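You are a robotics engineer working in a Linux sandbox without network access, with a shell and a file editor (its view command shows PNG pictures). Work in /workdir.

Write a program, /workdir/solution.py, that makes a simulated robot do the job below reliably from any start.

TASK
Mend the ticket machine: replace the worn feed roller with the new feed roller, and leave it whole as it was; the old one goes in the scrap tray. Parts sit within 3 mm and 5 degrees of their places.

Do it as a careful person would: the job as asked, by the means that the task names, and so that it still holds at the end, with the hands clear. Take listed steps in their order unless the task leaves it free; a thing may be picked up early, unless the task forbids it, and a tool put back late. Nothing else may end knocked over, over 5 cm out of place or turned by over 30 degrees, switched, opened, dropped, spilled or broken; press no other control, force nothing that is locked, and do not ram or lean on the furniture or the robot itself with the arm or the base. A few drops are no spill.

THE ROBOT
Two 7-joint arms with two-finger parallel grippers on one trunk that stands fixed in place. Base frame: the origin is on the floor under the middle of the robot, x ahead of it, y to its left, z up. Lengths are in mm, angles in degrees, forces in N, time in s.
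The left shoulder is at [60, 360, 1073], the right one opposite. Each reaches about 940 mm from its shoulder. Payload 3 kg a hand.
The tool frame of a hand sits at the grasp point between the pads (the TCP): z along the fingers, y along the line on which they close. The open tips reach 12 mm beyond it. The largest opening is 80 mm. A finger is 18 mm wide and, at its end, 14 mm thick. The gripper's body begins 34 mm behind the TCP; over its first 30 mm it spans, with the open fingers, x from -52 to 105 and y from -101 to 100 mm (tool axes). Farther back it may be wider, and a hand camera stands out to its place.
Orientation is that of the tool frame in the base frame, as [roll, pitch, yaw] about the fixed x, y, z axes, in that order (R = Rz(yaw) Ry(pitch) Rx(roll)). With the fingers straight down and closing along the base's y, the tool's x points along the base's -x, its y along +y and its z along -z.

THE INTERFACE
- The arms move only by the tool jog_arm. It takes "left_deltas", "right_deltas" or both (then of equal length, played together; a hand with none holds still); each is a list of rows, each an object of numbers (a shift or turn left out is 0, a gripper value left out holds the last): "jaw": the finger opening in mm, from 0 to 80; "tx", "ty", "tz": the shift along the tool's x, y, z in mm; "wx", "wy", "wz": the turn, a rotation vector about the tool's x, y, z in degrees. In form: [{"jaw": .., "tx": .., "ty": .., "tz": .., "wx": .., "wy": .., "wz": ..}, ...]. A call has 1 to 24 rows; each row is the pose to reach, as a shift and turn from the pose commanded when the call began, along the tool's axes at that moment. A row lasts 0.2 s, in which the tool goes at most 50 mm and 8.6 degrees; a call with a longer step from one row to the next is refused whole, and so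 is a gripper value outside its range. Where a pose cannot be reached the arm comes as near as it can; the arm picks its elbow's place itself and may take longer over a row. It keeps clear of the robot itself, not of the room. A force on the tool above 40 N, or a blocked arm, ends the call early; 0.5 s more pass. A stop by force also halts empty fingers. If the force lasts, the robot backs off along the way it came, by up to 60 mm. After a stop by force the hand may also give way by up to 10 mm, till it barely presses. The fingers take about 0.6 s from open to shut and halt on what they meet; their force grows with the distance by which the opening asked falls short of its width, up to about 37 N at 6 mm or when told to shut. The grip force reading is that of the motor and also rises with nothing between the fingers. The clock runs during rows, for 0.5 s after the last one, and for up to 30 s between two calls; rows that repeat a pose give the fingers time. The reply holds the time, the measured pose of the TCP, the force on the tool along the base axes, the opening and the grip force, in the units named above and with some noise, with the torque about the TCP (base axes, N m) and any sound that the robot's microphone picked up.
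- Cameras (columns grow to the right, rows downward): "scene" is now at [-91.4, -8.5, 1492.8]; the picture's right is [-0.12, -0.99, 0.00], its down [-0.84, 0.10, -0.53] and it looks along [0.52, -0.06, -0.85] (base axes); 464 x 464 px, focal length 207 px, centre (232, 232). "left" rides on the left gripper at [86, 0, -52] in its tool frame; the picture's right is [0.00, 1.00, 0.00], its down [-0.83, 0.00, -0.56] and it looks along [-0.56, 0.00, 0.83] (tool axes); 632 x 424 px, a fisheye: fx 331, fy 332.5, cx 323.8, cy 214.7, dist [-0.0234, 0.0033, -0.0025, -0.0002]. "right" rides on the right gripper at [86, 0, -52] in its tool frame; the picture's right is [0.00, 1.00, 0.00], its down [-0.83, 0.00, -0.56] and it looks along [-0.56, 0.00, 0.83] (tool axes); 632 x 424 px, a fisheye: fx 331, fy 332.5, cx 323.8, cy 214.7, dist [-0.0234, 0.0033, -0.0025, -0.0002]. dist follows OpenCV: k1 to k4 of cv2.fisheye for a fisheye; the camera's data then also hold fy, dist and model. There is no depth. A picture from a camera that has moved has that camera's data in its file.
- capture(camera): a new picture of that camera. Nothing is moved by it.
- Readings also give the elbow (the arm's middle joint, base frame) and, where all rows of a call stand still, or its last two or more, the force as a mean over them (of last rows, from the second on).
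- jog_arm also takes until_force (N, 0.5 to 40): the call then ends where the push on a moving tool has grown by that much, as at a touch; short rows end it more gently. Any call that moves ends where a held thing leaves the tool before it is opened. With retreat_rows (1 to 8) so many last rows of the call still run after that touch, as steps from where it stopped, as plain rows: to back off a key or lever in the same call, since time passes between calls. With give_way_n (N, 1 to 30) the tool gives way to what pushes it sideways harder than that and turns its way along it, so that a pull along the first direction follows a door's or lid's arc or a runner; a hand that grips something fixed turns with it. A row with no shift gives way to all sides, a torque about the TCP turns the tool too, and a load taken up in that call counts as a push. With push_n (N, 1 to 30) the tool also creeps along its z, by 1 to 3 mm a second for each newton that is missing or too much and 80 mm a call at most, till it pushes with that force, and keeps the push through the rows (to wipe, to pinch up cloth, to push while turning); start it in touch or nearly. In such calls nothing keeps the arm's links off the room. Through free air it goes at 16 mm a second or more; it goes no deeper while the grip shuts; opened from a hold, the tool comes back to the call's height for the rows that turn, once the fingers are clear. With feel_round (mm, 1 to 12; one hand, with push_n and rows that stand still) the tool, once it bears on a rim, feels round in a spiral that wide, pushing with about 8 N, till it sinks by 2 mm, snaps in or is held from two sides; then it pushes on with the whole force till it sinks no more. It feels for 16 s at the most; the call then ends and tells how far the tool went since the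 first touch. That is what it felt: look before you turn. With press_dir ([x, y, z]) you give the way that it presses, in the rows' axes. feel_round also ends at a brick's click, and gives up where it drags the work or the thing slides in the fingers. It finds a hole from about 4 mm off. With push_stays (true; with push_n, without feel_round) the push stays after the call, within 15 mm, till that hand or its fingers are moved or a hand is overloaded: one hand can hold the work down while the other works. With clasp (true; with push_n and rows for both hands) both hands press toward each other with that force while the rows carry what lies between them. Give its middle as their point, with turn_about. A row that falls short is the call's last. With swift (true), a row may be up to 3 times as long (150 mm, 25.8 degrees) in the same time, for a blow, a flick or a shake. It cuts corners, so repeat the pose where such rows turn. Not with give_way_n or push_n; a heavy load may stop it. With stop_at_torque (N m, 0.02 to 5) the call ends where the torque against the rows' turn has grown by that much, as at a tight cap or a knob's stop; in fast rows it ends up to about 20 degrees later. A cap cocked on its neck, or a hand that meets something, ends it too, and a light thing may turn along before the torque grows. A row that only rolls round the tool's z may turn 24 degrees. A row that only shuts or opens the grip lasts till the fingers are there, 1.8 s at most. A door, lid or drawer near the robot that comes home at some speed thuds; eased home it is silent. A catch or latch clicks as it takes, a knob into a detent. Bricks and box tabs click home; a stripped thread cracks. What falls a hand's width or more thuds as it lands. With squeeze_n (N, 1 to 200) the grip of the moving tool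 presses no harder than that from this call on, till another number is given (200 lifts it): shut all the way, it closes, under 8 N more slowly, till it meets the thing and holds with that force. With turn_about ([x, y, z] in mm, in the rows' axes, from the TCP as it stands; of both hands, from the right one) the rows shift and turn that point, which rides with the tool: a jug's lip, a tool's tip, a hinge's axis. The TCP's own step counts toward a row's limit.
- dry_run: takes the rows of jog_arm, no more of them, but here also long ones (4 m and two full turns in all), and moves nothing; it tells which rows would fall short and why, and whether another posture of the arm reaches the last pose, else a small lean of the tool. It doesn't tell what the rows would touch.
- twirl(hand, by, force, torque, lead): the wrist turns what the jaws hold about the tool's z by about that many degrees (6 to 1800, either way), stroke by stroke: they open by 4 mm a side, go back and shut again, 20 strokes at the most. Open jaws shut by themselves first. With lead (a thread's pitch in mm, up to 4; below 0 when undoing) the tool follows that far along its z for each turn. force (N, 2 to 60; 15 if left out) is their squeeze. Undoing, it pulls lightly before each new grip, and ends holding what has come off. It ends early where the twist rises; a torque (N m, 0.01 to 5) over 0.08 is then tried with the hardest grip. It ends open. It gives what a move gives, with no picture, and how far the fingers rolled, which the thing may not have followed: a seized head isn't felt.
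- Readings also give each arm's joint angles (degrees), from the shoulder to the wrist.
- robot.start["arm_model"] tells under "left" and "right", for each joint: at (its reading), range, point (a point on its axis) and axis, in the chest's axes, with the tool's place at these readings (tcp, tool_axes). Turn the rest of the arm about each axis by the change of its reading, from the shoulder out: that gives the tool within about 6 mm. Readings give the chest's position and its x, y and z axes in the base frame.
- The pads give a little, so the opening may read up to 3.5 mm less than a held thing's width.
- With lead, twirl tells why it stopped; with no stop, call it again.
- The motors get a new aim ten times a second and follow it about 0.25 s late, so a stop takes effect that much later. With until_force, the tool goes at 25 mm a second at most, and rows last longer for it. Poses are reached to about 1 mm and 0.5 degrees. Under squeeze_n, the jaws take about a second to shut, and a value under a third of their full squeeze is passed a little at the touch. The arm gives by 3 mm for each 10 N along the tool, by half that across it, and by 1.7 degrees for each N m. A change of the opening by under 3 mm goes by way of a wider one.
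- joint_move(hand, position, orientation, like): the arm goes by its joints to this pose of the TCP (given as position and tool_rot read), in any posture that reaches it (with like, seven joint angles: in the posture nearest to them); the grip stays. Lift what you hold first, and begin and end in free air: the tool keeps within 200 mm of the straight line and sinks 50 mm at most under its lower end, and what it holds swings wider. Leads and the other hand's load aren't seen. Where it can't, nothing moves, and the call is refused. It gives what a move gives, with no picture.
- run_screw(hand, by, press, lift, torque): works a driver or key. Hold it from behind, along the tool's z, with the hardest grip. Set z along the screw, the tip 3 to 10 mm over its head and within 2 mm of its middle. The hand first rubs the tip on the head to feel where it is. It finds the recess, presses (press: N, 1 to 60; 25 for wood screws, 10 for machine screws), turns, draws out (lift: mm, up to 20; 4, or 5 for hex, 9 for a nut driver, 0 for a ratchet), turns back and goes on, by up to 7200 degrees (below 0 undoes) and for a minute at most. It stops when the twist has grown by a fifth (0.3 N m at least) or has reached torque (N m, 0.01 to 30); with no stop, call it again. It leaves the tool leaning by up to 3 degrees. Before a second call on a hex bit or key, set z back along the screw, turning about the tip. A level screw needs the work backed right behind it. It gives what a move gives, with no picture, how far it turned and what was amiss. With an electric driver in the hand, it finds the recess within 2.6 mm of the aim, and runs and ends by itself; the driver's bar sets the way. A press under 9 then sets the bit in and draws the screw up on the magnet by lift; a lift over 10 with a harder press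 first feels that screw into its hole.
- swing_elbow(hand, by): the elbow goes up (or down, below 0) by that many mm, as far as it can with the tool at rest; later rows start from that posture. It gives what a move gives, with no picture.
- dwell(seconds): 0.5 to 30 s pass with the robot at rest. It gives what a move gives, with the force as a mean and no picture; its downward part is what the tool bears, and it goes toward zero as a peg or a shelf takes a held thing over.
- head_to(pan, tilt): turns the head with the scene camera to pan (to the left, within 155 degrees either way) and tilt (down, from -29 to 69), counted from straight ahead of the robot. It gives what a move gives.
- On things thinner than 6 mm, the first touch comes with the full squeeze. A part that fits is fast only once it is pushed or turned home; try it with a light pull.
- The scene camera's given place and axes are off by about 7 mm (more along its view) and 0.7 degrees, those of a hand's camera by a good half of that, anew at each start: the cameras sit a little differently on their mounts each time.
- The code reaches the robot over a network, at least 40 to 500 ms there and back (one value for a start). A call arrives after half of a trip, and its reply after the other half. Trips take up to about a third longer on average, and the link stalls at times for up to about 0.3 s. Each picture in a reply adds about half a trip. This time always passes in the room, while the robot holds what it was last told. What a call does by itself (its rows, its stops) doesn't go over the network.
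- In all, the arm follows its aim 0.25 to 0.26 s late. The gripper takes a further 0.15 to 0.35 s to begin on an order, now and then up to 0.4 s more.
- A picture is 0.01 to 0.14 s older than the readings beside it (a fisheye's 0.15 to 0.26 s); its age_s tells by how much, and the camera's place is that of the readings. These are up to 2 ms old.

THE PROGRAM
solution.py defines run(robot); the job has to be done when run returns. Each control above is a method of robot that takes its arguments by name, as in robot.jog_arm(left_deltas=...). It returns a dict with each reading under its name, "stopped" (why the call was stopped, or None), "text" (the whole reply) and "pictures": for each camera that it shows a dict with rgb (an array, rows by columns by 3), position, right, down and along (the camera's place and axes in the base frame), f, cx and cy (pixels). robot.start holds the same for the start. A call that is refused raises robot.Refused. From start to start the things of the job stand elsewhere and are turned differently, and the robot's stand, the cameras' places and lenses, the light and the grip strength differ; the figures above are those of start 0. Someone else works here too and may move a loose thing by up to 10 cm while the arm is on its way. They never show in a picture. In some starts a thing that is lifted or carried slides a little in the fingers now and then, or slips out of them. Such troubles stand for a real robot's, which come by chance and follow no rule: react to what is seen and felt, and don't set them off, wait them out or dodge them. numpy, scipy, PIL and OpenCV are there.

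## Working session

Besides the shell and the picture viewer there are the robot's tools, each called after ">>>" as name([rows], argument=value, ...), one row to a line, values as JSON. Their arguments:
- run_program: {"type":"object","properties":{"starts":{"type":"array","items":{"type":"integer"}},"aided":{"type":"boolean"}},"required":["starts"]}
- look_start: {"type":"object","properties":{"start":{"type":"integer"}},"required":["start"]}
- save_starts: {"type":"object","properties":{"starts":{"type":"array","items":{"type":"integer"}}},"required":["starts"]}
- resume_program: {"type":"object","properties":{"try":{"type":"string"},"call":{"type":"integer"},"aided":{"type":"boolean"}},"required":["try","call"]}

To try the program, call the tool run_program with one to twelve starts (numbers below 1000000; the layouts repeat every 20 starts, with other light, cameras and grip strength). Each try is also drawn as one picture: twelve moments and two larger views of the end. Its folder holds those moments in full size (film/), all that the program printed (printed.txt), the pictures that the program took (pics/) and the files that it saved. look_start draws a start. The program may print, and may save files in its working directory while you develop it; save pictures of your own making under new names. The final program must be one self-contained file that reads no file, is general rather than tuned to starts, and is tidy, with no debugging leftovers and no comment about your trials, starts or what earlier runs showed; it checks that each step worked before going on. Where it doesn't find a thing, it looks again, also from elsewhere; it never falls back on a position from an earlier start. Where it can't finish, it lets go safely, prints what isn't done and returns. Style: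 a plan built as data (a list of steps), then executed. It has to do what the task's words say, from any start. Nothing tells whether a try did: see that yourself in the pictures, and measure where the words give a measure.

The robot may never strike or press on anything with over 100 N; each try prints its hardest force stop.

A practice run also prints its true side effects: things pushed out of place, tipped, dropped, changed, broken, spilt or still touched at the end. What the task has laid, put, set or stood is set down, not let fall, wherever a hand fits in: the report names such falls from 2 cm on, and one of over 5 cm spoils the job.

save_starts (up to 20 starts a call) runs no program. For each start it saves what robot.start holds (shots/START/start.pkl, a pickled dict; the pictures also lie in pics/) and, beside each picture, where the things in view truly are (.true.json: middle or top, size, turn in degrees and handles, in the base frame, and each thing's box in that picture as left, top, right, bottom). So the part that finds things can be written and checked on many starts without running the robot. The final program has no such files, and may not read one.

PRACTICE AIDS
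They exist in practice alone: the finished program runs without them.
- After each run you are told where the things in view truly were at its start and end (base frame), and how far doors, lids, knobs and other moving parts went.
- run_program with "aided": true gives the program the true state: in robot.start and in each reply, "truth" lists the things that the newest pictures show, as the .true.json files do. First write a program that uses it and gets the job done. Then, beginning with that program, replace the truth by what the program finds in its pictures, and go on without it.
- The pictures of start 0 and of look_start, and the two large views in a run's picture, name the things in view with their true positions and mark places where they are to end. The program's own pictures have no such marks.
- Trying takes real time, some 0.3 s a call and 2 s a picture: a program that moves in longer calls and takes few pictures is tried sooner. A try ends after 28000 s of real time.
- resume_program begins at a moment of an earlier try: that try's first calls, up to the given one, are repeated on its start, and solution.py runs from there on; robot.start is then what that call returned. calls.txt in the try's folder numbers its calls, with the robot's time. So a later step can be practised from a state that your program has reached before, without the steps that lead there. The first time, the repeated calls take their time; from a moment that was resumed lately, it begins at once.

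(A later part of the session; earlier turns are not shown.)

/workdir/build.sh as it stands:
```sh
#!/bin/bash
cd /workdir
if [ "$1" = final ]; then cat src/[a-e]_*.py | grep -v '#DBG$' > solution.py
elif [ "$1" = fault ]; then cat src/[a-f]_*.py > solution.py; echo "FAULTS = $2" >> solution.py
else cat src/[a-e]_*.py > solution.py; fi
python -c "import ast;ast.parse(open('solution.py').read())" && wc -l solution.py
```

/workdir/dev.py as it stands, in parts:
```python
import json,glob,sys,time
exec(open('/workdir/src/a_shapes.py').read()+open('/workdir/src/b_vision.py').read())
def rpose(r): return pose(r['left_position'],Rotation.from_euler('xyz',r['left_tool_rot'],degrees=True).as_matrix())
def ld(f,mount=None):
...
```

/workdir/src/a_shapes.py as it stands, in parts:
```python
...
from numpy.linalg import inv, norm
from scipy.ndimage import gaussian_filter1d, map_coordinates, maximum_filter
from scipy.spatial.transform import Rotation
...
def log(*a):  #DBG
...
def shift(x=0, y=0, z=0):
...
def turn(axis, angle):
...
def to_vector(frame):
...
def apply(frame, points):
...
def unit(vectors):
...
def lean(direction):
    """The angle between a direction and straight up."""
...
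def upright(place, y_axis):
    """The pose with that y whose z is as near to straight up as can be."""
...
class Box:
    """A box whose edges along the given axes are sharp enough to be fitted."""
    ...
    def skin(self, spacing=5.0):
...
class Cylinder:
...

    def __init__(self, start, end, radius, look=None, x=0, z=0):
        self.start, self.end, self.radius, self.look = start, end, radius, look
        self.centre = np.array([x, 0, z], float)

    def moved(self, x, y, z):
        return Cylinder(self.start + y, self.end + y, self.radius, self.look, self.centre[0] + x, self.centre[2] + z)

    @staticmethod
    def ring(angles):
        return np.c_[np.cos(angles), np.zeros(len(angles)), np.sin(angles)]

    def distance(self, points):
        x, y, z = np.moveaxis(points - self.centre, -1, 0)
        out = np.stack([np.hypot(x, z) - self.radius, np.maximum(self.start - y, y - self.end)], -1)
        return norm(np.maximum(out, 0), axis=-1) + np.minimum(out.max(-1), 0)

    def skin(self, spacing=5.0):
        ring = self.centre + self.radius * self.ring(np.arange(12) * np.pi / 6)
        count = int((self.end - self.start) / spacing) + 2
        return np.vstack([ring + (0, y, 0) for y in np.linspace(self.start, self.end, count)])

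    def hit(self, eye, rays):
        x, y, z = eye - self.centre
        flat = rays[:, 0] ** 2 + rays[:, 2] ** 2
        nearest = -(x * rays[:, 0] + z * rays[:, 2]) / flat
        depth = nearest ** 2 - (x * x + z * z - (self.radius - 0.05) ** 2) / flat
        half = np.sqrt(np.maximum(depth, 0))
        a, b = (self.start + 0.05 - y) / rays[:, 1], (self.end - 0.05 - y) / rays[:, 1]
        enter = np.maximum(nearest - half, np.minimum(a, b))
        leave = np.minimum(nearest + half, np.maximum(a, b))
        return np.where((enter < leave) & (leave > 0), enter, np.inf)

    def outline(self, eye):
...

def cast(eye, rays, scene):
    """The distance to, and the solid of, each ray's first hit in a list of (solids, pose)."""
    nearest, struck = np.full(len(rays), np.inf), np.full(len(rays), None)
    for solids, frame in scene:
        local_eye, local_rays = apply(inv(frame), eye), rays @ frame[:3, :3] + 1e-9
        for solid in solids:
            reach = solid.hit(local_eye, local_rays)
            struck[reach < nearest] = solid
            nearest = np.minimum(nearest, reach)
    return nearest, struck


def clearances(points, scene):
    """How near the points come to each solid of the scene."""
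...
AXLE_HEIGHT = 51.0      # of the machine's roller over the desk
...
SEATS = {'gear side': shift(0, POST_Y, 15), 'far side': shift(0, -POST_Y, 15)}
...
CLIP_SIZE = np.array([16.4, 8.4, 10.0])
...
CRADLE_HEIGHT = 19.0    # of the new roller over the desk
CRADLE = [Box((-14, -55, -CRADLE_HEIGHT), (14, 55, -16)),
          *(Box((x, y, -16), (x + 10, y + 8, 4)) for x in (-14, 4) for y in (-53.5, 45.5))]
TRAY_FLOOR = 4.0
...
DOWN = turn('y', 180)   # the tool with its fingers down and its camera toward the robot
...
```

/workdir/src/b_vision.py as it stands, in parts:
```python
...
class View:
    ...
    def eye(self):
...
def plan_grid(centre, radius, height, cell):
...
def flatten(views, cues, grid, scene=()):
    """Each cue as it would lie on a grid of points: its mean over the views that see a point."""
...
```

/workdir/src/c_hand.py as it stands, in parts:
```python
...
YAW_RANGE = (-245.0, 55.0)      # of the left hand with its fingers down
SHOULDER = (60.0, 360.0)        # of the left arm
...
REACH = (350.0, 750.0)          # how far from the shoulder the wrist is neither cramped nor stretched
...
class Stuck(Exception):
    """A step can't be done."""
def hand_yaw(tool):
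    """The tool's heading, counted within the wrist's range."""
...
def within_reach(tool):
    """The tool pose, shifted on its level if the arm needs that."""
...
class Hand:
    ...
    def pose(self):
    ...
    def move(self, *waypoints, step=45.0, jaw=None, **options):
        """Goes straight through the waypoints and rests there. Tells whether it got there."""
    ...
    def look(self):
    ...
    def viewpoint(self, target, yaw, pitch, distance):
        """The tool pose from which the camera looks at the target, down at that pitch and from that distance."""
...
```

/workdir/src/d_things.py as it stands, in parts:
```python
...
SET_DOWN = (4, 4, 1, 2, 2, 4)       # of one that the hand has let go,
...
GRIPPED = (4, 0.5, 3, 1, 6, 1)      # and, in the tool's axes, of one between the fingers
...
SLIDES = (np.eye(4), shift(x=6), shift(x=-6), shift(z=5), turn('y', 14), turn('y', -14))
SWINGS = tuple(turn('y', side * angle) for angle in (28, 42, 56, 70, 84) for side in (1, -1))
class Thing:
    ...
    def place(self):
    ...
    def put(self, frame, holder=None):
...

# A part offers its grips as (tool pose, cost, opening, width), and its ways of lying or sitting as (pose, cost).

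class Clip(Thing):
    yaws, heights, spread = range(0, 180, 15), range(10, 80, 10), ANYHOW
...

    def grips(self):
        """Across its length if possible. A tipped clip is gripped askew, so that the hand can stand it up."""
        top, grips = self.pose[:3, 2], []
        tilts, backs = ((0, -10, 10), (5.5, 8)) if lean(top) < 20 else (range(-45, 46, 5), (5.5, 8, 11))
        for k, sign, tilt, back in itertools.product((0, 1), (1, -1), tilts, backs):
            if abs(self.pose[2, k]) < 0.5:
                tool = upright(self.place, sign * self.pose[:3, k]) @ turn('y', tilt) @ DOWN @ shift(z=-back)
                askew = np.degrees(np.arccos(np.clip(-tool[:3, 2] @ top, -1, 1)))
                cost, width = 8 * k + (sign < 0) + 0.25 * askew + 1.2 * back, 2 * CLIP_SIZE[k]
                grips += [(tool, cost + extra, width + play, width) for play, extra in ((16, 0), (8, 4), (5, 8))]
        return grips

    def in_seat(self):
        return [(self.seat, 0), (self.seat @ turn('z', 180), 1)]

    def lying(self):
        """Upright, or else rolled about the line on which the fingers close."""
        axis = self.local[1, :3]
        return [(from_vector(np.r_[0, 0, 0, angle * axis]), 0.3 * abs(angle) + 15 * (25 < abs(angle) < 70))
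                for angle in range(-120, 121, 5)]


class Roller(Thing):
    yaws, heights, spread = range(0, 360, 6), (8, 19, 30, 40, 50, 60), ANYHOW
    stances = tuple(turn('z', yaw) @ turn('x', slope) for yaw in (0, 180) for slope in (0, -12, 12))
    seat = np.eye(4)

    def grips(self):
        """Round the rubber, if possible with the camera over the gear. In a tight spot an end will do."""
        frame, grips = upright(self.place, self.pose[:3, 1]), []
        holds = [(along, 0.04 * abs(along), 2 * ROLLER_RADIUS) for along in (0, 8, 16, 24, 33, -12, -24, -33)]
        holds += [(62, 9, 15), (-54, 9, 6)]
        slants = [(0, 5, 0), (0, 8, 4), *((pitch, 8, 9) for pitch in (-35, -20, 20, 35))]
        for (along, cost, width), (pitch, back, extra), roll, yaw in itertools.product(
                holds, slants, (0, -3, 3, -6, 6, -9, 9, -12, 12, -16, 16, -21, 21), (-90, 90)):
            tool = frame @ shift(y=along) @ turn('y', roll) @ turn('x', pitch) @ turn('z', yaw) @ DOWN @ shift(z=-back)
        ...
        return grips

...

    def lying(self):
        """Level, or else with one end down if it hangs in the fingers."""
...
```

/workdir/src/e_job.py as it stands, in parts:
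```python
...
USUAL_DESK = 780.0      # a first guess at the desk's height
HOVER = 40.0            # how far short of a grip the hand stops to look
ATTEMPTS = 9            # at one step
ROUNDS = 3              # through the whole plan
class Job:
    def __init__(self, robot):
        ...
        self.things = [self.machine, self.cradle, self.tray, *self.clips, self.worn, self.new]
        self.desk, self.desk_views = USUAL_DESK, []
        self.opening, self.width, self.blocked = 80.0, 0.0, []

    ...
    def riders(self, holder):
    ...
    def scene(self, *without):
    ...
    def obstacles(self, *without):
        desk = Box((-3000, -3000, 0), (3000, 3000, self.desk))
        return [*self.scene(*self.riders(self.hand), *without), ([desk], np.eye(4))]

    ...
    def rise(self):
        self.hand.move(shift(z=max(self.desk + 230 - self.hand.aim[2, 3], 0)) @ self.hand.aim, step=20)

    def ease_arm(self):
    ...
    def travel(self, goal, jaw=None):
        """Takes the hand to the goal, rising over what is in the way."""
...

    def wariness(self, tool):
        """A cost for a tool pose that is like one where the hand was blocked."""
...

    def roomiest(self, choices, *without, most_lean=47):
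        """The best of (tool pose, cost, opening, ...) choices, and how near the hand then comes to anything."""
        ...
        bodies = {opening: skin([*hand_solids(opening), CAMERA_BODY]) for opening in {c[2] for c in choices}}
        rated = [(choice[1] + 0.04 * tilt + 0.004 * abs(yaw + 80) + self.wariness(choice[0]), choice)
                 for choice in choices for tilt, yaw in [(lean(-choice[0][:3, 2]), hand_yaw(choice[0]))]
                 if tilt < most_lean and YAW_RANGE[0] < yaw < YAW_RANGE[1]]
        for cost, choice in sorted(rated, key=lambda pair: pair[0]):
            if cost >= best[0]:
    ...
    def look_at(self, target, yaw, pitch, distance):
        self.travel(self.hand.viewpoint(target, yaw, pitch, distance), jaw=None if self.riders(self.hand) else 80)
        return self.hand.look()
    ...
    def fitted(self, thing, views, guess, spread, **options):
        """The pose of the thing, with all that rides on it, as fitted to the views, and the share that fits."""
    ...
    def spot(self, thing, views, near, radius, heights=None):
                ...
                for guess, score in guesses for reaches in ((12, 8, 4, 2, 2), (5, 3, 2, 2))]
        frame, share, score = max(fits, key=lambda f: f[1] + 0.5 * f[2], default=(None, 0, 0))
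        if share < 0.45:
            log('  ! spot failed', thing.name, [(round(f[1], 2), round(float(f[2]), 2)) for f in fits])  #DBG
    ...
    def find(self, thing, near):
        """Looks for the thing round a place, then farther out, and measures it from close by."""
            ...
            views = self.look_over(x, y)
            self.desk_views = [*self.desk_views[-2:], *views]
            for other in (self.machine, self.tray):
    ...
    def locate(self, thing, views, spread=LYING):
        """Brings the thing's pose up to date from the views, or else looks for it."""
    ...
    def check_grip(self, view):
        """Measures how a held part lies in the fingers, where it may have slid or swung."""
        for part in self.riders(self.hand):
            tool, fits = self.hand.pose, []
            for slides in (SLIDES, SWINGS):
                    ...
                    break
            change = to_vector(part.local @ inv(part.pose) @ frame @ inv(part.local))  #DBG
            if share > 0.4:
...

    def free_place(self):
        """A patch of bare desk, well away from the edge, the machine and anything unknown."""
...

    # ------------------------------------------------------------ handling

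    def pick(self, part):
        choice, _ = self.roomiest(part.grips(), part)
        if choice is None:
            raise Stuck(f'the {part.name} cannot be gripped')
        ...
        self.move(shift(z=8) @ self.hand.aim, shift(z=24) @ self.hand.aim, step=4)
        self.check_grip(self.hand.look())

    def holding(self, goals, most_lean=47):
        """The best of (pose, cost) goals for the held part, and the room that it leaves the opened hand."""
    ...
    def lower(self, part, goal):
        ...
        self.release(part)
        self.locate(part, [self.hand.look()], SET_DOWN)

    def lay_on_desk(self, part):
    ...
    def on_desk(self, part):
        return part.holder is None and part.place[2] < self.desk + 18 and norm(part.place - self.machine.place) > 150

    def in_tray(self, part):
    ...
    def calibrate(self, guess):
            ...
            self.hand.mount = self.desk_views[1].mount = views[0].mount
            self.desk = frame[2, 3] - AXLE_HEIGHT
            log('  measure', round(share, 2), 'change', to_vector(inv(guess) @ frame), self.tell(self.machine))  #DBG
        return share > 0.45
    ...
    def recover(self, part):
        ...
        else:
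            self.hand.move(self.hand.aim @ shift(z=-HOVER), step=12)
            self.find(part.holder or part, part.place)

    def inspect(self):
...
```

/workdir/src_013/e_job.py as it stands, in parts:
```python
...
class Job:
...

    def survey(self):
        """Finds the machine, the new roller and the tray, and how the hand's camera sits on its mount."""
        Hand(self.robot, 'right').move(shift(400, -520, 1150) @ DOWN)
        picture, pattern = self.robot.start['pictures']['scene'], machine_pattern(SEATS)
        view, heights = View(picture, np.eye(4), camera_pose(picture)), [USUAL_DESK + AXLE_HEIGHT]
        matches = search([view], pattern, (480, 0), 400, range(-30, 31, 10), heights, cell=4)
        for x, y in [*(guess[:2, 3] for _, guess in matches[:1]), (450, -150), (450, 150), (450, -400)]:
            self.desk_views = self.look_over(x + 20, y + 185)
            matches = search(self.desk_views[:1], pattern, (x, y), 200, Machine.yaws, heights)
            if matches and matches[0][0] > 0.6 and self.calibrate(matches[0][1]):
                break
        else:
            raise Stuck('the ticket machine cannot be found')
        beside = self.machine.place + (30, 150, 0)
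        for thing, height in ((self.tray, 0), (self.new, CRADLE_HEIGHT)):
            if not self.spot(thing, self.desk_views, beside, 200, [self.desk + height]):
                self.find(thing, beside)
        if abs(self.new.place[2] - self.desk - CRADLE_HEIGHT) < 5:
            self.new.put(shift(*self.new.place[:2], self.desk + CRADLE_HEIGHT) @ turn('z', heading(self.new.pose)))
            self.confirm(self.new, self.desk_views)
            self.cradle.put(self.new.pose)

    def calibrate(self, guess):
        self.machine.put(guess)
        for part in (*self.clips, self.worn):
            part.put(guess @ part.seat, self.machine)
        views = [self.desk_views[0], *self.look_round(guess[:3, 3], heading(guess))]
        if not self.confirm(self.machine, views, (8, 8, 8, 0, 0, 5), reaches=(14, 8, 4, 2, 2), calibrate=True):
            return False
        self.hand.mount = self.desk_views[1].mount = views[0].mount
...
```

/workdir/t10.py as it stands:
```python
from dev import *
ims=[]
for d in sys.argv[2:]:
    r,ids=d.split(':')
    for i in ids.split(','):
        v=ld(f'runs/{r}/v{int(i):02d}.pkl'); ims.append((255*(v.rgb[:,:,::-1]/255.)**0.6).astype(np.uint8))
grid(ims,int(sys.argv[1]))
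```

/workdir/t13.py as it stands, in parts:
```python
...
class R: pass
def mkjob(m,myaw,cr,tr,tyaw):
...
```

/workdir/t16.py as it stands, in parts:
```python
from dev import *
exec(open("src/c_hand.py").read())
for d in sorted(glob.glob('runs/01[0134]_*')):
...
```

```bash
cd /workdir && for s in 41 43 44 45; do echo "== $s"; python dg.py 021_start$s 5 200 | grep -E "inject|BLOCK|spot.*(gear|far)|STUCK|untwist|free place" | awk '/spot/{if(p!="")q=p;p=$0;next}{if(p!="")print p;p="";print}' | cut -c1-170 | head -30; done
```

```text
== 41
v6 free place [505.67 263.81 780.35] 70.30079 274.40012
v6 ! injected drop gear [506.27 269.53 848.27]
v6 ! setback injected drop
v11 ! spot 0.92 1.0 gear [515.4 243. 787.9] yaw 97.9 lean 94 T [-0.6 -0. -0.1] yaw 23.0 tilt 90 
v13 free place [590.16 271.57 780.35] 70.30079 200.0
v17 ! injected belief scrap tray [-38.78 84.71]
v29 free place [501.35 328.12 780.35] 70.36279 258.3628
v40 free place [501.75 327.98 780.35] 70.36279 255.08838
v54 ! injected drop far [540.5 62.92 899.5]
v54 ! setback injected drop
v59 ! spot 0.93 0.88 far [515.4 243. 788.6] yaw -58.2 lean 93 T [-0.6 0. 0.6] yaw 23.0 tilt 90 
v61 free place [592.09 269.59 780.35] 70.30079 200.7876
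v68 ! spot 1.0 0.97 far [591. 273.9 790.2] yaw -177.3 lean 179 T [0. -0.1 0.2] yaw -87.0 tilt 180 
v70 free place [761.08 186.82 780.35] 72.0 125.575195
v77 ! spot 1.0 1.0 far [762. 210.6 788.6] yaw -20.7 lean 88 T [-0. 0.6 0.6] yaw -91.0 tilt 90 
v78 BLOCKED at [762.2 177.8 826.6] yaw -91.6 err [-0.08 0.51 -18.67 -0.53 -0.58 0.71] gap 48.7 : the force on the toold by as much as w
v78 BLOCKED at [736.7 154.4 900.5] yaw -67.2 err [-119.63 -13.19 56.55 -38.81 4.09 54.84] gap 79.8 
v78 BLOCKED at [731.3 155.7 908.8] yaw -63.7 err [-110.51 -11.89 52.69 -36.45 3.76 52.32] gap 79.8 
v78 BLOCKED at [726. 155.7 914.7] yaw -60.9 err [-102.82 -11.89 50.76 -34.8 3.76 50.06] gap 79.8 
v78 BLOCKED at [720.8 155.7 921.] yaw -57.5 err [-94.98 -11.89 48.45 -32.37 3.44 47.52] gap 79.8 
v78 BLOCKED at [715.8 156.5 928.3] yaw -54.5 err [-86.76 -11.09 45.19 -30.9 2.92 44.96] gap 79.8 
v78 ! STUCK the far did not get to the machine
== 43
v6 free place [470.32 236.89 779.87] 71.93799 128.0
v6 ! injected drop gear [468.74 240.61 850.54]
v6 ! setback injected drop
v11 ! spot 1.0 1.0 gear [514.5 219.2 788.7] yaw -161.9 lean 91 T [-0.5 0.2 0.7] yaw 75.0 tilt 90 
v13 free place [434.19 248.44 779.87] 70.30079 204.60156
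v24 ! injected belief far [83.23 0.68]
v30 ! spot 1.0 0.91 far [514.6 219.3 788.4] yaw 169.0 lean 93 T [-0.4 0.3 0.4] yaw 75.0 tilt 90 
v30 ! untwist [16.9, -9.2, -4.2, 138.7, -3.2, 51.2, -75.3]
v35 ! spot 1.0 0.92 far [514.3 219.2 788.7] yaw 178.5 lean 93 T [-0.7 0.2 0.7] yaw 75.0 tilt 90 
v36 BLOCKED at [512.5 189.7 823.4] yaw -97.1 err [3.09 1.45 -14.95 -0.12 -1.9 -0.94] gap 48.8 : the force on the tool passed its limit at 40 
v41 ! spot 1.0 0.92 far [514.5 219.5 788.9] yaw 172.4 lean 93 T [-0.5 0.5 0.9] yaw 75.0 tilt 90 
v43 free place [611.08 185.62 779.87] 85.51318 128.0
v50 ! spot 0.99 1.0 far [434.2 248.1 789.8] yaw 0.3 lean 2 T [0.2 0.1 -0.2] yaw -90.0 tilt 0 
v50 ! untwist [37.5, -27.6, -26.8, 153.2, -17.4, 53.5, -65.9]
v55 BLOCKED at [485.2 144. 832.4] yaw -96.2 err [-24.62 -20.03 -35.16 0.58 -6.21 -0.91] gap 48.6 ): the force on the tool passed its limit at 40
v60 ! spot 1.0 1.0 gear [610.4 191.1 788.2] yaw -168.1 lean 91 T [-0.6 0.1 0.2] yaw 90.0 tilt 90 
v60 BLOCKED at [612.1 163.6 834.6] yaw -90.3 err [13.39 1.54 -1.23 -0.21 -4.3 0.05] gap 48.7 : the force on the tool passed its limit at 46 
v60 BLOCKED at [633. 118.6 956.1] yaw -41.5 err [-23.53 4.69 68.55 -23.77 2.79 33.98] gap 79.7 ): the arm was blocked (hand on something outsi
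v60 BLOCKED at [651.6 102.8 995.4] yaw -35.8 err [-16.98 -11.11 25.56 -20.63 2.1 29.21] gap 79.7 : the arm was blocked; the commanded pose is no
v65 ! spot 1.0 1.0 gear [610.4 190.8 788.5] yaw -50.4 lean 89 T [-0.6 -0.2 0.5] yaw 90.0 tilt 90 
v65 BLOCKED at [610.1 179.1 840.1] yaw -90.2 err [6.63 -1.09 -4.53 0.17 -1.4 -0.15] gap 48.6 : the force on the tool passed its limit at 40 
v70 ! spot 1.0 1.0 gear [610.3 191.1 788.2] yaw -177.1 lean 92 T [-0.7 0.1 0.2] yaw 90.0 tilt 90 
v70 ! untwist [14.3, 6.4, -1.0, 119.8, -2.1, 54.5, -75.4]
v70 BLOCKED at [611.1 174.1 876.] yaw -90.3 err [50.02 0.68 -23.09 -0.28 -11.8 0.08] gap 48.8 : the force on the tool passed its limit at 40 
v75 ! spot 1.0 1.0 gear [610.4 190.9 788.3] yaw -38.9 lean 89 T [-0.6 -0.1 0.3] yaw 90.0 tilt 90 
v77 free place [430.78 249.17 779.87] 70.30079 177.47597
v77 ! injected drop gear [563.16 206.48 840.59]
v77 ! setback injected drop
v82 ! spot 1.0 0.99 gear [565.6 213.1 788.4] yaw -82.0 lean 90 T [-0.4 0.1 0.4] yaw 72.0 tilt 90 
v82 BLOCKED at [564.6 182.3 834.5] yaw -92.0 err [6.02 -0.43 -4.18 0.04 -2.3 -0.32] gap 48.4 : the force on the tool passed its limit at 40 
== 44
v6 free place [408.47 133.79 779.93] 70.30079 253.55046
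v10 free place [492.29 165.31 779.93] 72.72559 196.7876
v10 ! injected drop far [492.21 170.59 849.71]
v10 ! setback injected drop
v15 ! spot 1.0 0.99 far [493.5 157.5 788.5] yaw 158.3 lean 91 T [-0.5 0.5 0.5] yaw 82.0 tilt 90 
v19 ! injected belief new roller [-5.77 -60.58]
v19 BLOCKED at [455.2 -92.5 850.3] yaw -13.5 err [1.15 -2.1 -7.84 -0.1 0.33 -0.31] gap 24.6 : the force on the tool passed its limit at 40 
v28 free place [612.75 85.47 779.93] 70.30079 128.0
v29 free place [716.75 89.47 779.93] 128.0 128.0
v38 BLOCKED at [668.4 74.2 821.7] yaw -169.7 err [234.23 225. 59.74 1.39 -3.69 76.86] gap 15.8 : the force on the tool passed its limit at 40 
v38 BLOCKED at [644.6 58.2 844.6] yaw -158.8 err [217.24 203.44 35.38 0.11 -4.37 65.91] gap 15.8 : the force on the tool passed its limit at 40 
v43 free place [612.86 85.16 779.93] 72.71319 128.0
v50 ! spot 1.0 0.99 far [613. 90. 788.5] yaw 7.0 lean 90 T [0. 0. 0.5] yaw 89.0 tilt 90 
v51 BLOCKED at [613.4 75.9 808.] yaw -90.6 err [1.77 0.41 -13. -0.55 -0.4 -0.34] gap 48.7 : the force on the tool passed its limit at 40 
v56 ! spot 1.0 0.99 far [613.2 90.2 788.1] yaw 169.7 lean 91 T [0.2 0.2 0.1] yaw 89.0 tilt 90 
v58 free place [489.8 162.51 779.93] 72.71319 124.663574
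v62 free place [489.8 162.51 779.93] 72.71319 124.663574
v66 free place [489.8 162.51 779.93] 72.71319 124.663574
v75 ! injected drop gear [426.32 -58.08 901.52]
v75 ! setback injected drop
v80 ! spot 1.0 0.99 gear [483.6 -52.2 793.1] yaw -7.3 lean 89 T [-0.4 -0.2 0.1] yaw -109.0 tilt 90 
v81 BLOCKED at [484.3 -51.4 815.4] yaw -85.4 err [0.68 0.72 -16.81 -0.07 -0.1 0.07] gap 41.2 : the force on the toold by as much as w
v86 ! spot 1.0 0.99 gear [483.5 -52.1 793.1] yaw 29.0 lean 89 T [-0.5 -0.1 0.1] yaw -109.0 tilt 90 
v87 BLOCKED at [483.3 -52.8 815.2] yaw -85.1 err [-0.67 -0.26 -16.57 -0.17 -0.1 0.09] gap 41.0 : the force on the toold by as much as w
v92 ! spot 1.0 1.0 gear [483.4 -52. 793.5] yaw 167.4 lean 90 T [-0.6 0. 0.5] yaw -109.0 tilt 90 
v93 BLOCKED at [482.7 -44.9 817.1] yaw -85.1 err [0.53 0.03 -16.6 -0.08 -0. 0.05] gap 41.0 : the force on the toold by as much as w
v98 ! spot 1.0 0.99 gear [483.5 -52. 793.2] yaw -19.4 lean 90 T [-0.5 0. 0.2] yaw -109.0 tilt 90 
v99 BLOCKED at [484.8 -52.3 815.5] yaw -85.2 err [-0.17 1.19 -16.76 0.04 -0. -0.11] gap 41.0 : the force on the toold by as much as w
v104 ! spot 1.0 0.99 gear [483.5 -52.1 793.6] yaw -10.8 lean 87 T [-0.5 -0.1 0.6] yaw -109.0 tilt 90 
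v105 BLOCKED at [483.2 -47.7 817.1] yaw -85.3 err [0.37 0.01 -15.9 0.27 0.2 -0.06] gap 41.1 : the force on the toold by as much as w
== 45
v6 free place [575.4 198.09 779.77] 70.36279 201.5752
v6 ! injected drop gear [576.9 203.45 848.31]
v6 ! setback injected drop
v11 ! spot 1.0 0.98 gear [574.3 140.7 790.] yaw -3.0 lean 1 T [0.3 -0.3 -0.] yaw -93.0 tilt 0 
v13 free place [738.52 136.55 779.77] 73.51319 128.0
v19 ! injected belief new roller [-5.04 -94.09]
v19 BLOCKED at [550.1 -75. 854.] yaw -17.5 err [-0.1 -4.62 -11.13 -0.5 0.01 0.03] gap 24.8 : the force on the tool passed its limit at 40 
v31 ! injected drop far [562.54 -84.51 900.7]
v31 ! setback injected drop
v36 ! spot 0.89 0.97 far [548.3 -113.9 827.2] yaw 82.4 lean 96 T [0.3 0.1 -0.8] yaw 11.0 tilt 90 
v37 BLOCKED at [535.2 -111.9 851.2] yaw -186.5 err [0.58 0.2 -16.38 -0.08 -0.1 -0.26] gap 37.3 : the force on the toold by as much as w
v42 ! spot 0.84 0.97 far [548. -114. 827.4] yaw 85.4 lean 94 T [-0. -0. -0.6] yaw -7.0 tilt 90 
v43 BLOCKED at [547.3 -113.4 850.2] yaw -187.5 err [0.44 -0.26 -17.32 0.11 0.1 0.23] gap 37.5 : the force on the toold by as much as w
v48 ! spot 0.83 0.98 far [547.6 -113.9 827.8] yaw 78.2 lean 92 T [-0.4 0.1 -0.2] yaw -7.0 tilt 90 
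v49 BLOCKED at [541.9 -112.5 851.7] yaw -186.2 err [0.24 -0.24 -16.69 0.18 -0.3 -0.22] gap 37.3 : the force on the toold by as much as w
v54 ! spot 0.88 0.98 far [548.2 -114. 827.4] yaw 91.2 lean 96 T [0.2 0. -0.6] yaw -7.0 tilt 90 
v55 BLOCKED at [533. -111.3 850.1] yaw -186.8 err [0.05 -0.3 -16.67 0.06 0.1 -0.02] gap 37.7 : the force on the toold by as much as w
v66 ! spot 0.84 0.96 far [548.4 -113.9 827.2] yaw 79.6 lean 98 T [0.4 0.1 -0.8] yaw -7.0 tilt 90 
v66 BLOCKED at [549.5 -113. 850.1] yaw -186.4 err [0.14 -0.82 -14.93 0.09 0.04 0.19] gap 37.8 : the force on the toold by as much as w
v71 ! spot 0.76 0.97 far [547.7 -113.7 827.9] yaw 108.8 lean 93 T [-0.3 0.3 -0.1] yaw -7.0 tilt 90 
v72 BLOCKED at [530.8 -112. 848.7] yaw -186.7 err [-0.01 0.45 -16.16 0.03 -0.18 0.22] gap 37.6 : the force on the toold by as much as w
v77 ! spot 0.86 0.97 far [548.5 -114.2 826.9] yaw 82.9 lean 97 T [0.5 -0.2 -1.1] yaw -7.0 tilt 90 
v78 BLOCKED at [542.9 -113.1 851.3] yaw -186.5 err [-0.11 0.19 -16.77 0.05 0.1 -0.19] gap 37.8 : the force on the toold by as much as w
v83 ! spot 0.88 0.97 far [548.1 -114.2 827.5] yaw 79.2 lean 95 T [0.1 -0.2 -0.5] yaw -7.0 tilt 90 
v84 BLOCKED at [537.7 -112.3 851.8] yaw -186.9 err [1.17 0.19 -15.3 0.15 0.1 -0.08] gap 38.1 : the force on the toold by as much as w
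v84 ! STUCK the far did not get to the machine
```

```bash
cd /workdir && python dg.py 021_start44 80 87 | grep -E "roomiest|m " | cut -c1-150;  python dg.py 021_start45 36 43 | grep -E "roomiest|m " | cut -c1-150; python t10.py 2 021_start44:78,81 021_start45:34,43
```

```text
v80 roomiest 116.5 -2.2 (0, -85, ((32.7), (40.8), (32.8)))
v81 m 1.0 [-0.06 0. -0.04 -0. 0.1 0.] gear [483.5 -52.1 793.1] yaw -7.2 lean 89 T [-0.5 -0.1 0.1] yaw -109.0 tilt 90
v86 roomiest 132.7 -2.2 (0, -85, ((32.9), (40.8), (32.8)))
v87 m 1.0 [0.04 -0. 0.01 0. 0.38 0.] gear [483.6 -52.1 793.1] yaw 29.3 lean 89 T [-0.4 -0.1 0.1] yaw -109.0 tilt 90
v36 roomiest 83.7 -2.1 (30, -186, ((37.7), (37.8), (32.8)))
v37 m 0.66 [-0.57 0.01 0.04 -0. -0.49 0.05] far [548.3 -113.3 827.2] yaw 82.0 lean 96 T [0.3 0.7 -0.8] yaw 11.0 tilt 90
v42 roomiest 82.8 -1.9 (0, -186, ((38.1), (37.8), (32.8)))
v43 m 1.0 [-0.34 0.09 1.17 0. -1.44 0.11] far [546.8 -113.6 827.4] yaw 84.0 lean 94 T [-1.2 0.4 -0.6] yaw -7.0 tilt 90
```

View /workdir/a.png

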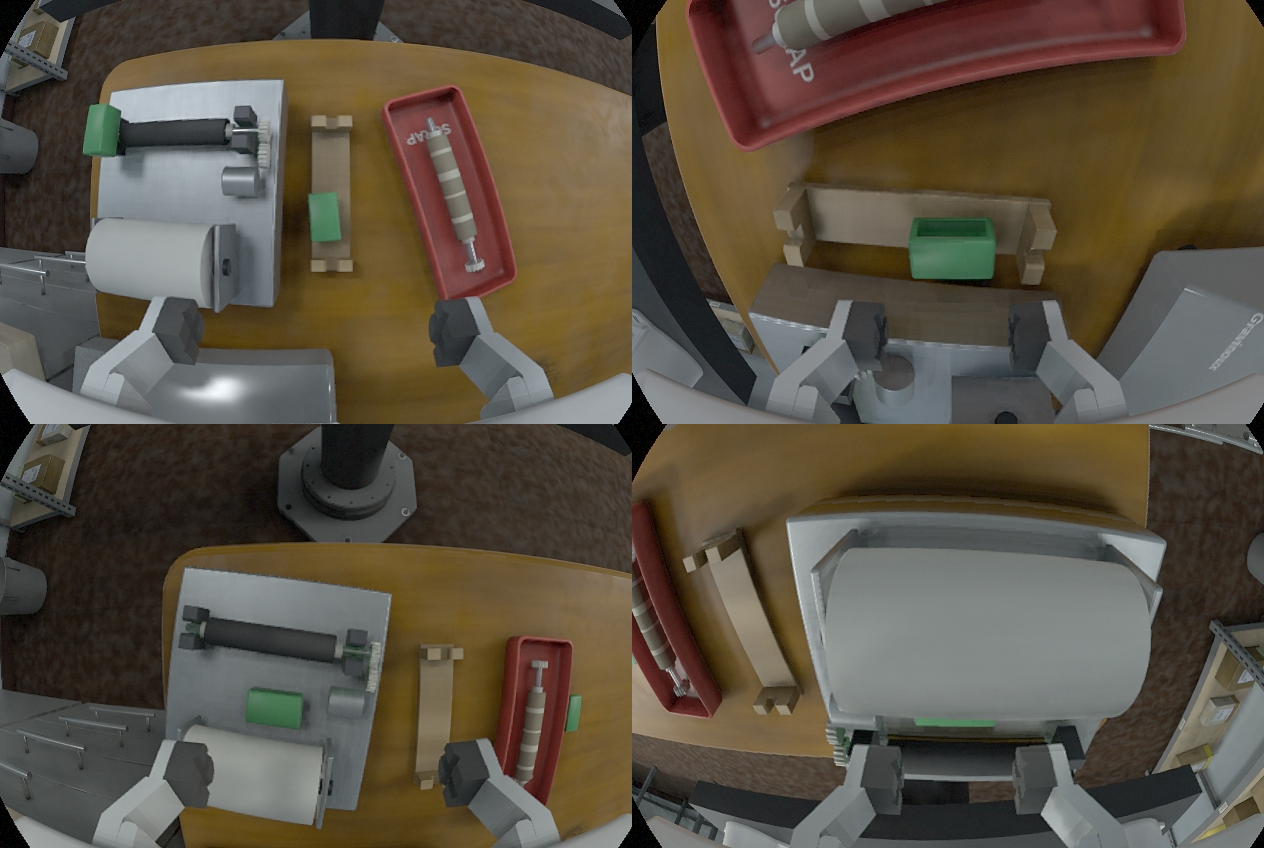

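```bash
cd /workdir && python - <<'E'
def sub(f,a,b):
    s=open(f).read(); assert s.count(a)==1,(f,a,s.count(a)); open(f,'w').write(s.replace(a,b))
def between(f,a,b,new):
    s=open(f).read(); i=s.index(a); j=s.index(b,i); open(f,'w').write(s[:i]+new+s[j:])
a='src/a_shapes.py'; c='src/c_hand.py'; d='src/d_things.py'; e='src/e_job.py'
sub(a,'''def cast(eye, rays, scene):''','''class Clutter:
    """Whatever may stand, up to a height, on those points of a level grid that aren't known to be clear."""

    def __init__(self, grid, clear, top):
        self.corner, self.cell, self.top = grid[0, 0, :2], grid[1, 0, 0] - grid[0, 0, 0], top
        self.room = self.cell * (distance_transform_edt(clear) - distance_transform_edt(~clear))

    def distance(self, points):
        beside = map_coordinates(self.room, (points[:, :2] - self.corner).T / self.cell, order=1, mode='nearest')
        return np.maximum(beside, points[:, 2] - self.top)


def cast(eye, rays, scene):''')
sub(a,"import gaussian_filter1d, map","import distance_transform_edt, gaussian_filter1d, map")
sub(a,"Box((-14, -55, -CRADLE_HEIGHT), (14, 55, -16)),","Box((-14, -55, -CRADLE_HEIGHT), (14, 55, -15)),")
sub(a,"Box((x, y, -16), (x + 10, y + 8, 4))","Box((x, y, -15), (x + 10, y + 8, 4))")
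between(d,'    def grips(self):\n        """Across its length','    def in_seat','''    @staticmethod
    def slant(frame):
        return np.degrees(np.arccos(min(np.abs(frame[2, :3]).max(), 1)))

    def grips(self):
        """Across its length if possible. A tipped clip is gripped askew, so that the hand can then stand it up."""
        top, grips = self.pose[:3, 2], []
        for k, sign, tilt, back in itertools.product(range(3), (1, -1), range(-50, 51, 5), (5.5, 8, 11)):
            if abs(self.pose[2, k]) < 0.5:
                tool = upright(self.place, sign * self.pose[:3, k]) @ turn('y', tilt) @ DOWN @ shift(z=-back)
                askew = lean(-tool[:3, :3].T @ top) - 90 * (lean(top) > 135)
                righting = 68 if tool[:3, 0] @ top > 0 else 46      # less where the camera has to go down
                cost = 8 * k + (sign < 0) + 1.2 * back + 0.25 * askew + min(1.5 * max(askew - righting, 0), 30)
                width = 2 * CLIP_SIZE[k]
                grips += [(tool, cost + extra, width + play, width) for play, extra in ((16, 0), (8, 4), (5, 8))]
        return grips

''')
between(d,'''        """Upright, or else rolled''','\n\nclass Roller','''        """Turned about the line on which the fingers close: as near to upright as it will safely come to rest."""
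        ways = [pose(axes=(DOWN @ turn('y', tilt) @ self.local)[:3, :3]) for tilt in np.arange(-50, 51, 2.5)]
        return [(way, 0.4 * self.slant(way) + 60 * round(lean(way[:3, 2]) / 90)) for way in ways if self.slant(way) < 26]
''')
sub(d,'''    seat = np.eye(4)

''','''    seat = np.eye(4)

    @staticmethod
    def slant(frame):
        return abs(90 - lean(frame[:3, 1]))

''')
sub(d,"# A part offers its grips as (tool pose, cost, opening, width), and its ways of lying or sitting as (pose, cost).\n",
"""# A part offers its grips as (tool pose, cost, opening, width), and its ways of lying or sitting as (pose, cost).
# Its slant in a pose is the angle by which it would drop to rest on the desk.
""")
sub(e,"ATTEMPTS = 9  ","ATTEMPTS = 12 ")
sub(e,'''HOVER = 40.0 ''','''CLUTTER_HEIGHT = 80.0   # what is allowed for unknown things on the desk
WORK_DEPTH = 130.0      # how far behind the machine's roller the hand goes to look or to lay things down
HOVER = 40.0 ''')
sub(e,'''        self.desk, self.desk_views = USUAL_DESK, []
''','''        self.desk, self.desk_views, self.clutter, self.work_limit = USUAL_DESK, [], [], np.inf
''')
sub(e,"([desk], np.eye(4))]","([desk, *self.clutter], np.eye(4))]")
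sub(e,'''        self.hand.move(shift(z=max(self.desk + 230 - self.hand.aim[2, 3], 0)) @ self.hand.aim, step=20)
''','''        high = shift(z=max(self.desk + 230 - self.hand.aim[2, 3], 0)) @ self.hand.aim
        self.hand.move(between(self.hand.aim, high, 0.4), within_reach(high), step=20)
''')
sub(e,"def roomiest(self, choices, *without, most_lean=47):","def roomiest(self, choices, *without, most_lean=MOST_LEAN):")
sub(e,"def holding(self, goals, most_lean=47):","def holding(self, goals, most_lean=MOST_LEAN):")
sub(e,'''HOVER = 40.0 ''','''MOST_LEAN = 52.0        # of the hand when it grips or lets go
HOVER = 40.0 ''')
between(e,"    def wariness","    def roomiest",'''    def awkwardness(self, tool):
        """A cost for a tool pose that leans, is hard to reach, or is like one where the hand was blocked."""
        cost = 0.04 * lean(-tool[:3, 2]) + 0.004 * abs(hand_yaw(tool) + 80) + 0.3 * norm(within_reach(tool) - tool)
        for other in self.blocked:
            apart = (norm(tool[:3, 3] - other[:3, 3]) / 15, norm(tool[:3, 2] - other[:3, 2]) / 0.15,
                     norm(np.cross(tool[:3, 1], other[:3, 1])) / 0.4)
            cost += 14 / (1 + norm(apart) ** 2)
        return cost

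''')
between(e,"        rated = [(choice[1]","        for cost, choice in sorted",'''        rated = [(choice[1] + self.awkwardness(choice[0]), choice) for choice in choices
                 if lean(-choice[0][:3, 2]) < most_lean and YAW_RANGE[0] < hand_yaw(choice[0]) < YAW_RANGE[1]]
''')
sub(e,'''        self.travel(self.hand.viewpoint(target, yaw''','''        target = (min(target[0], self.work_limit), *target[1:])
        self.travel(self.hand.viewpoint(target, yaw''')
sub(e,'''        frame, share, score = max(fits, key=lambda f: f[1] + 0.5 * f[2], default=(None, 0, 0))
''','''        twins = [other.place for other in self.clips if other is not thing and isinstance(thing, Clip)]
        fits = [f for f in fits if all(norm(f[0][:3, 3] - place) > 12 for place in twins)]
        frame, share, score = max(fits, key=lambda f: f[1] + 0.5 * f[2], default=(None, 0, 0))
''')
sub(e,"self.desk_views = [*self.desk_views[-2:], *views]","self.desk_views = [*self.desk_views[:2], *views]")
between(e,"            tool, fits = self.hand.pose, []","            change = to_vector(part.local",'''            tool, frame, share = self.hand.pose, part.pose, 0.0
            for slides, margin in ((SLIDES[:1], 0), (SLIDES[1:], 0.1), (SWINGS, 0.25)):
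                if slides is not SWINGS or share < 0.55:
                    fits = [self.fitted(part, [view], tool @ slide @ part.local, GRIPPED, axes=tool[:3, :3]) for slide in slides]
                    frame, share = max((frame, share), *fits, key=lambda f: f[1] + margin * (f[0] is frame))
''')
between(e,"    def free_place","    # ------------------------------------------------------------ handling",'''    def survey(self):
        """Notes the desk's clutter. Gives a grid on the desk, and how far its points are from what isn't bare."""
        cell, origin = 4.0, self.machine.place
        grid = plan_grid(origin + (0, 200, 0), 320, self.desk, cell)
        wood = np.max([flatten([view], ['wood'], grid)['wood'] for view in self.desk_views], 0) > 0.3
        zenith = origin + (0, 0, 1e5)
        covers = cast(zenith, unit(grid.reshape(-1, 3) - zenith), self.scene(*self.riders(self.hand)))[0]
        covered = np.isfinite(covers).reshape(wood.shape)
        clear = wood | maximum_filter(covered, 11) | (grid[..., 0] < origin[0] + 100)
        clear = cv2.morphologyEx(np.uint8(clear), cv2.MORPH_CLOSE, np.ones((9, 9))) > 0
        self.clutter = [Clutter(grid, clear, self.desk + CLUTTER_HEIGHT)]
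        return grid, cell * distance_transform_edt(wood & ~covered)

    def free_place(self):
        """A patch of bare desk, well away from the edge, the machine and anything unknown."""
        grid, room = self.survey()
        distance = norm(grid - apply(self.machine.pose, (35, 0, -AXLE_HEIGHT)), axis=-1)
        cost = 0.5 * distance + 10 * np.maximum(70 - room, 0) + 4 * np.maximum(135 - self.clutter[0].room, 0)
        cost += 3 * np.maximum(REACH[0] - norm(grid[..., :2] - SHOULDER, axis=-1), 0)
        cost += 3 * np.maximum(grid[..., 0] - self.work_limit, 0)
        cost += sum(np.maximum(100 - norm(grid[..., :2] - tool[:2, 3], axis=-1), 0) for tool in self.blocked)
        cost[(room < 35) | (distance < 190)] = np.inf
        best = np.unravel_index(np.argmin(cost), cost.shape)
        log('  free place', grid[best], room[best], self.clutter[0].room[best])  #DBG
        if np.isinf(cost[best]):
            raise Stuck('there is no free place on the desk')
        return grid[best]

''')
sub(e,'''    def pick(self, part):
''','''    def pick(self, part):
        self.survey()
''')
sub(e,'''        self.locate(part, [self.hand.look()], SET_DOWN)
''','''        if part.slant(goal) > 8:
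            self.find(part, part.place)
        else:
            self.locate(part, [self.hand.look()], SET_DOWN)
''')
sub(e,'''        self.check_grip(self.hand.look())
        log('  after look', apply(inv(self.machine.pose), part.place) - way[:3, 3])  #DBG
''','''        if is_clip:
            self.check_grip(self.hand.look())
            log('  after look', apply(inv(self.machine.pose), part.place) - way[:3, 3])  #DBG
''')
sub(e,'''        return part.holder is None and part.place[2] < self.desk + 18 and norm(part.place - self.machine.place) > 150
''','''        room = clearances(apply(part.pose, skin(part.solids)), self.scene(part)).min()
        return part.holder is None and part.place[2] < self.desk + 18 and room > 15
''')
sub(e,'''            self.desk = frame[2, 3] - AXLE_HEIGHT
''','''            self.desk, self.work_limit = frame[2, 3] - AXLE_HEIGHT, frame[0, 3] + WORK_DEPTH
''')
sub(e,'''            self.hand.move(self.hand.aim @ shift(z=-HOVER), step=12)
            self.find(''','''            self.hand.move(self.hand.aim @ shift(z=-HOVER), step=12)
            self.rise()
            self.find(''')
E
./build.sh; cat t13.py | head -30
```

```text
1251 solution.py
# offline: grips for dropped rollers
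import time,sys
src=open('solution.py').read(); exec(src)
def log(*a): print(*a)
class R: pass
def mkjob(m,myaw,cr,tr,tyaw):
    j=Job.__new__(Job); j.hand=R(); j.machine,j.cradle=Machine('ticket machine',MACHINE),Thing('cradle',CRADLE); j.tray=Thing('scrap tray',TRAY)
    j.worn=Roller('worn roller',WORN_ROLLER); j.new=Roller('new roller',NEW_ROLLER); j.things=[j.machine,j.cradle,j.tray,j.worn,j.new]; j.desk=780; j.blocked=[]
    j.machine.put(shift(*m,831)@turn('z',myaw)@shift(-35)); j.new.put(shift(*cr,799)@turn('z',90)@shift(0,-5)); j.cradle.put(j.new.pose); j.tray.put(shift(*tr,780)@turn('z',tyaw)); return j
if __name__=='__main__':
  for a,w,yaw in [(((386,-154),-7,(412,-46),(389,52),-62),(341.2,-21.2),-61.4),(((462,-110),3,(462,4),(483,109),-96),(481,50.5),68),(((378,-65),4,(362,53),(346,162),-101),(325,22),78.7)]:
    j=mkjob(*a); j.worn.put(shift(*w,788.5)@turn('z',yaw)@shift(0,-5)); t=time.time()
    for k in range(3):
        c,room=j.roomiest(j.worn.grips(),j.worn); print('   ',apply(inv(j.worn.pose),c[0][:3,3]),round(time.time()-t,1)); j.blocked.append(c[0])
```

```bash
cd /workdir && cat > t18.py <<'E'
from t13 import *
from dev import ld, grid as montage
def log(*a): pass
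import t13; t13.log=log
def job(run,m,myaw,cr,tr,tyaw):
    j=mkjob(m,myaw,cr,tr,tyaw); j.clips=[Clip(s) for s in SEATS]; j.things+=j.clips; j.clutter=[]; j.work_limit=j.machine.place[0]+130
    mount=ld(f'runs/{run}/v08.pkl').mount
    j.desk_views=[]
    for i in (0,1):
        v=ld(f'runs/{run}/v{i:02d}.pkl',mount); j.desk_views.append(v)
    j.new.put(j.machine.pose); return j
ims=[]
J=[job('021_start44',(464,-152),-2,(462,-46),(467,45),-71),job('021_start43',(377,-65),4,(362,54),(346,162),-101),job('021_start45',(542,-120),-9,(562,4),(586,95),86),job('021_start41',(545,-51),-5,(562,54),(606,166),-90)]
for j in J:
    t=time.time(); g,room=j.survey(); p=j.free_place(); print(p,round(time.time()-t,2))
    im=np.dstack([np.clip(room*3,0,255),np.clip(j.clutter[0].room*1.5,0,255),(j.clutter[0].room<0)*200]).astype(np.uint8)
    ims.append(cv2.resize(im[::-1,::-1],None,fx=2,fy=2))
montage(ims,4)
def settle(T):
    k=np.argmax(np.abs(T[2,:3])); a=T[:3,k]*np.sign(T[2,k]); ax=np.cross(a,(0,0,1)); R=Rotation.from_rotvec(unit(ax)*np.arcsin(min(norm(ax),1))).as_matrix()
    return pose((*T[:2,3],780+CLIP_SIZE[k]),R@T[:3,:3])
def standup(j,T):
    c=j.clips[0]; c.put(T); out=[]
    for n in range(5):
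        if lean(c.pose[:3,2])<5 and n: break
        t=time.time(); ch,room=j.roomiest(c.grips(),c); j.hand.pose=ch[0]; j.opening=ch[2]; c.put(c.pose,j.hand)
        place,points,goals=j.free_place(),skin(c.solids),[]
        for yaw,(way,cost) in itertools.product((0,45,90,-45,180,225,270,135),c.lying()):
            f=turn('z',yaw)@way; goals.append((pose(place-(0,0,apply(f,points)[:,2].min()))@f,cost))
        goal,r2=j.holding(goals); tool=goal@inv(c.local)
        out.append(f'[w{ch[3]:.0f} lean {lean(-ch[0][:3,2]):.0f} room {room:.1f} | lean {lean(-tool[:3,2]):.0f} room {r2:.1f} clip {lean(goal[:3,2]):.0f} {time.time()-t:.0f}s]'); c.put(settle(goal))
    print(' '.join(out))
j=J[0]
for yaw in (0,50,100,160,220,300): standup(j,shift(440,170,788.4)@turn('z',yaw)@turn('x',90))
for yaw in (0,70): standup(j,shift(440,170,790)@turn('z',yaw)@turn('x',180))
for yaw in (0,70): standup(j,shift(440,170,796.4)@turn('z',yaw)@turn('y',90))
print('upright'); standup(j,shift(440,170,790))
print('cradle'); standup(j,shift(483.5,-52,793.1)@turn('z',4)@turn('x',90)); standup(j,shift(483.5,-52,793.1)@turn('z',4)@turn('x',-90))
j=J[2]; print('deck'); standup(j,shift(548,-114,828.2)@turn('z',83)@turn('x',90)); standup(j,shift(548,-114,828.2)@turn('z',83)@turn('x',-90))
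j=J[1]; print('scale'); standup(j,shift(514.5,219,788.4)@turn('z',5)@turn('x',90)); standup(j,shift(514.5,219,788.4)@turn('z',5)@turn('x',-90))
E
python t18.py
```

```text
[405.02 133.22 780.  ] 0.39
[462.09 240.56 780.  ] 0.39
[543.43 201.48 780.  ] 0.4
[506.13 264.05 780.  ] 0.35
[w33 lean 45 room 1.3 | lean 30 room 3.5 clip 15 1s]
[w33 lean 45 room 1.3 | lean 30 room 3.5 clip 15 1s]
[w33 lean 45 room 1.3 | lean 30 room 3.5 clip 15 1s]
[w33 lean 25 room 1.0 | lean 45 room 3.1 clip 20 1s]
[w33 lean 25 room 1.0 | lean 45 room 3.1 clip 20 1s]
[w33 lean 45 room 1.3 | lean 30 room 3.5 clip 15 1s]
[w33 lean 45 room 2.9 | lean 30 room 2.4 clip 105 1s] [w33 lean 35 room 2.4 | lean 30 room 4.3 clip 25 1s]
[w33 lean 45 room 2.9 | lean 30 room 2.4 clip 105 1s] [w33 lean 35 room 2.4 | lean 30 room 4.3 clip 25 1s]
[w17 lean 50 room 2.9 | lean 28 room 3.4 clip 13 1s]
[w17 lean 30 room 3.3 | lean 45 room 2.9 clip 15 1s]
upright
[w33 lean 0 room 3.5 | lean 0 room 3.5 clip 0 0s]
cradle
[w33 lean 0 room -2.6 | lean 0 room 1.9 clip 90 3s] [w33 lean 35 room 2.4 | lean 30 room 4.3 clip 25 1s]
[w33 lean 0 room -2.6 | lean 0 room 1.9 clip 90 3s] [w33 lean 25 room 1.0 | lean 45 room 3.1 clip 20 1s]
deck
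[w33 lean 10 room -1.6 | lean 10 room 5.9 clip 90 3s] [w33 lean 25 room 1.0 | lean 50 room 2.4 clip 15 1s]
[w33 lean 30 room -1.6 | lean 50 room 3.8 clip 10 3s]
scale
[w20 lean 0 room 1.9 | lean 0 room 1.9 clip 90 2s] [w33 lean 20 room 1.6 | lean 50 room 2.8 clip 20 0s]
[w20 lean 0 room 1.9 | lean 0 room 1.9 clip 90 2s] [w33 lean 45 room 1.3 | lean 30 room 3.5 clip 15 1s]
```

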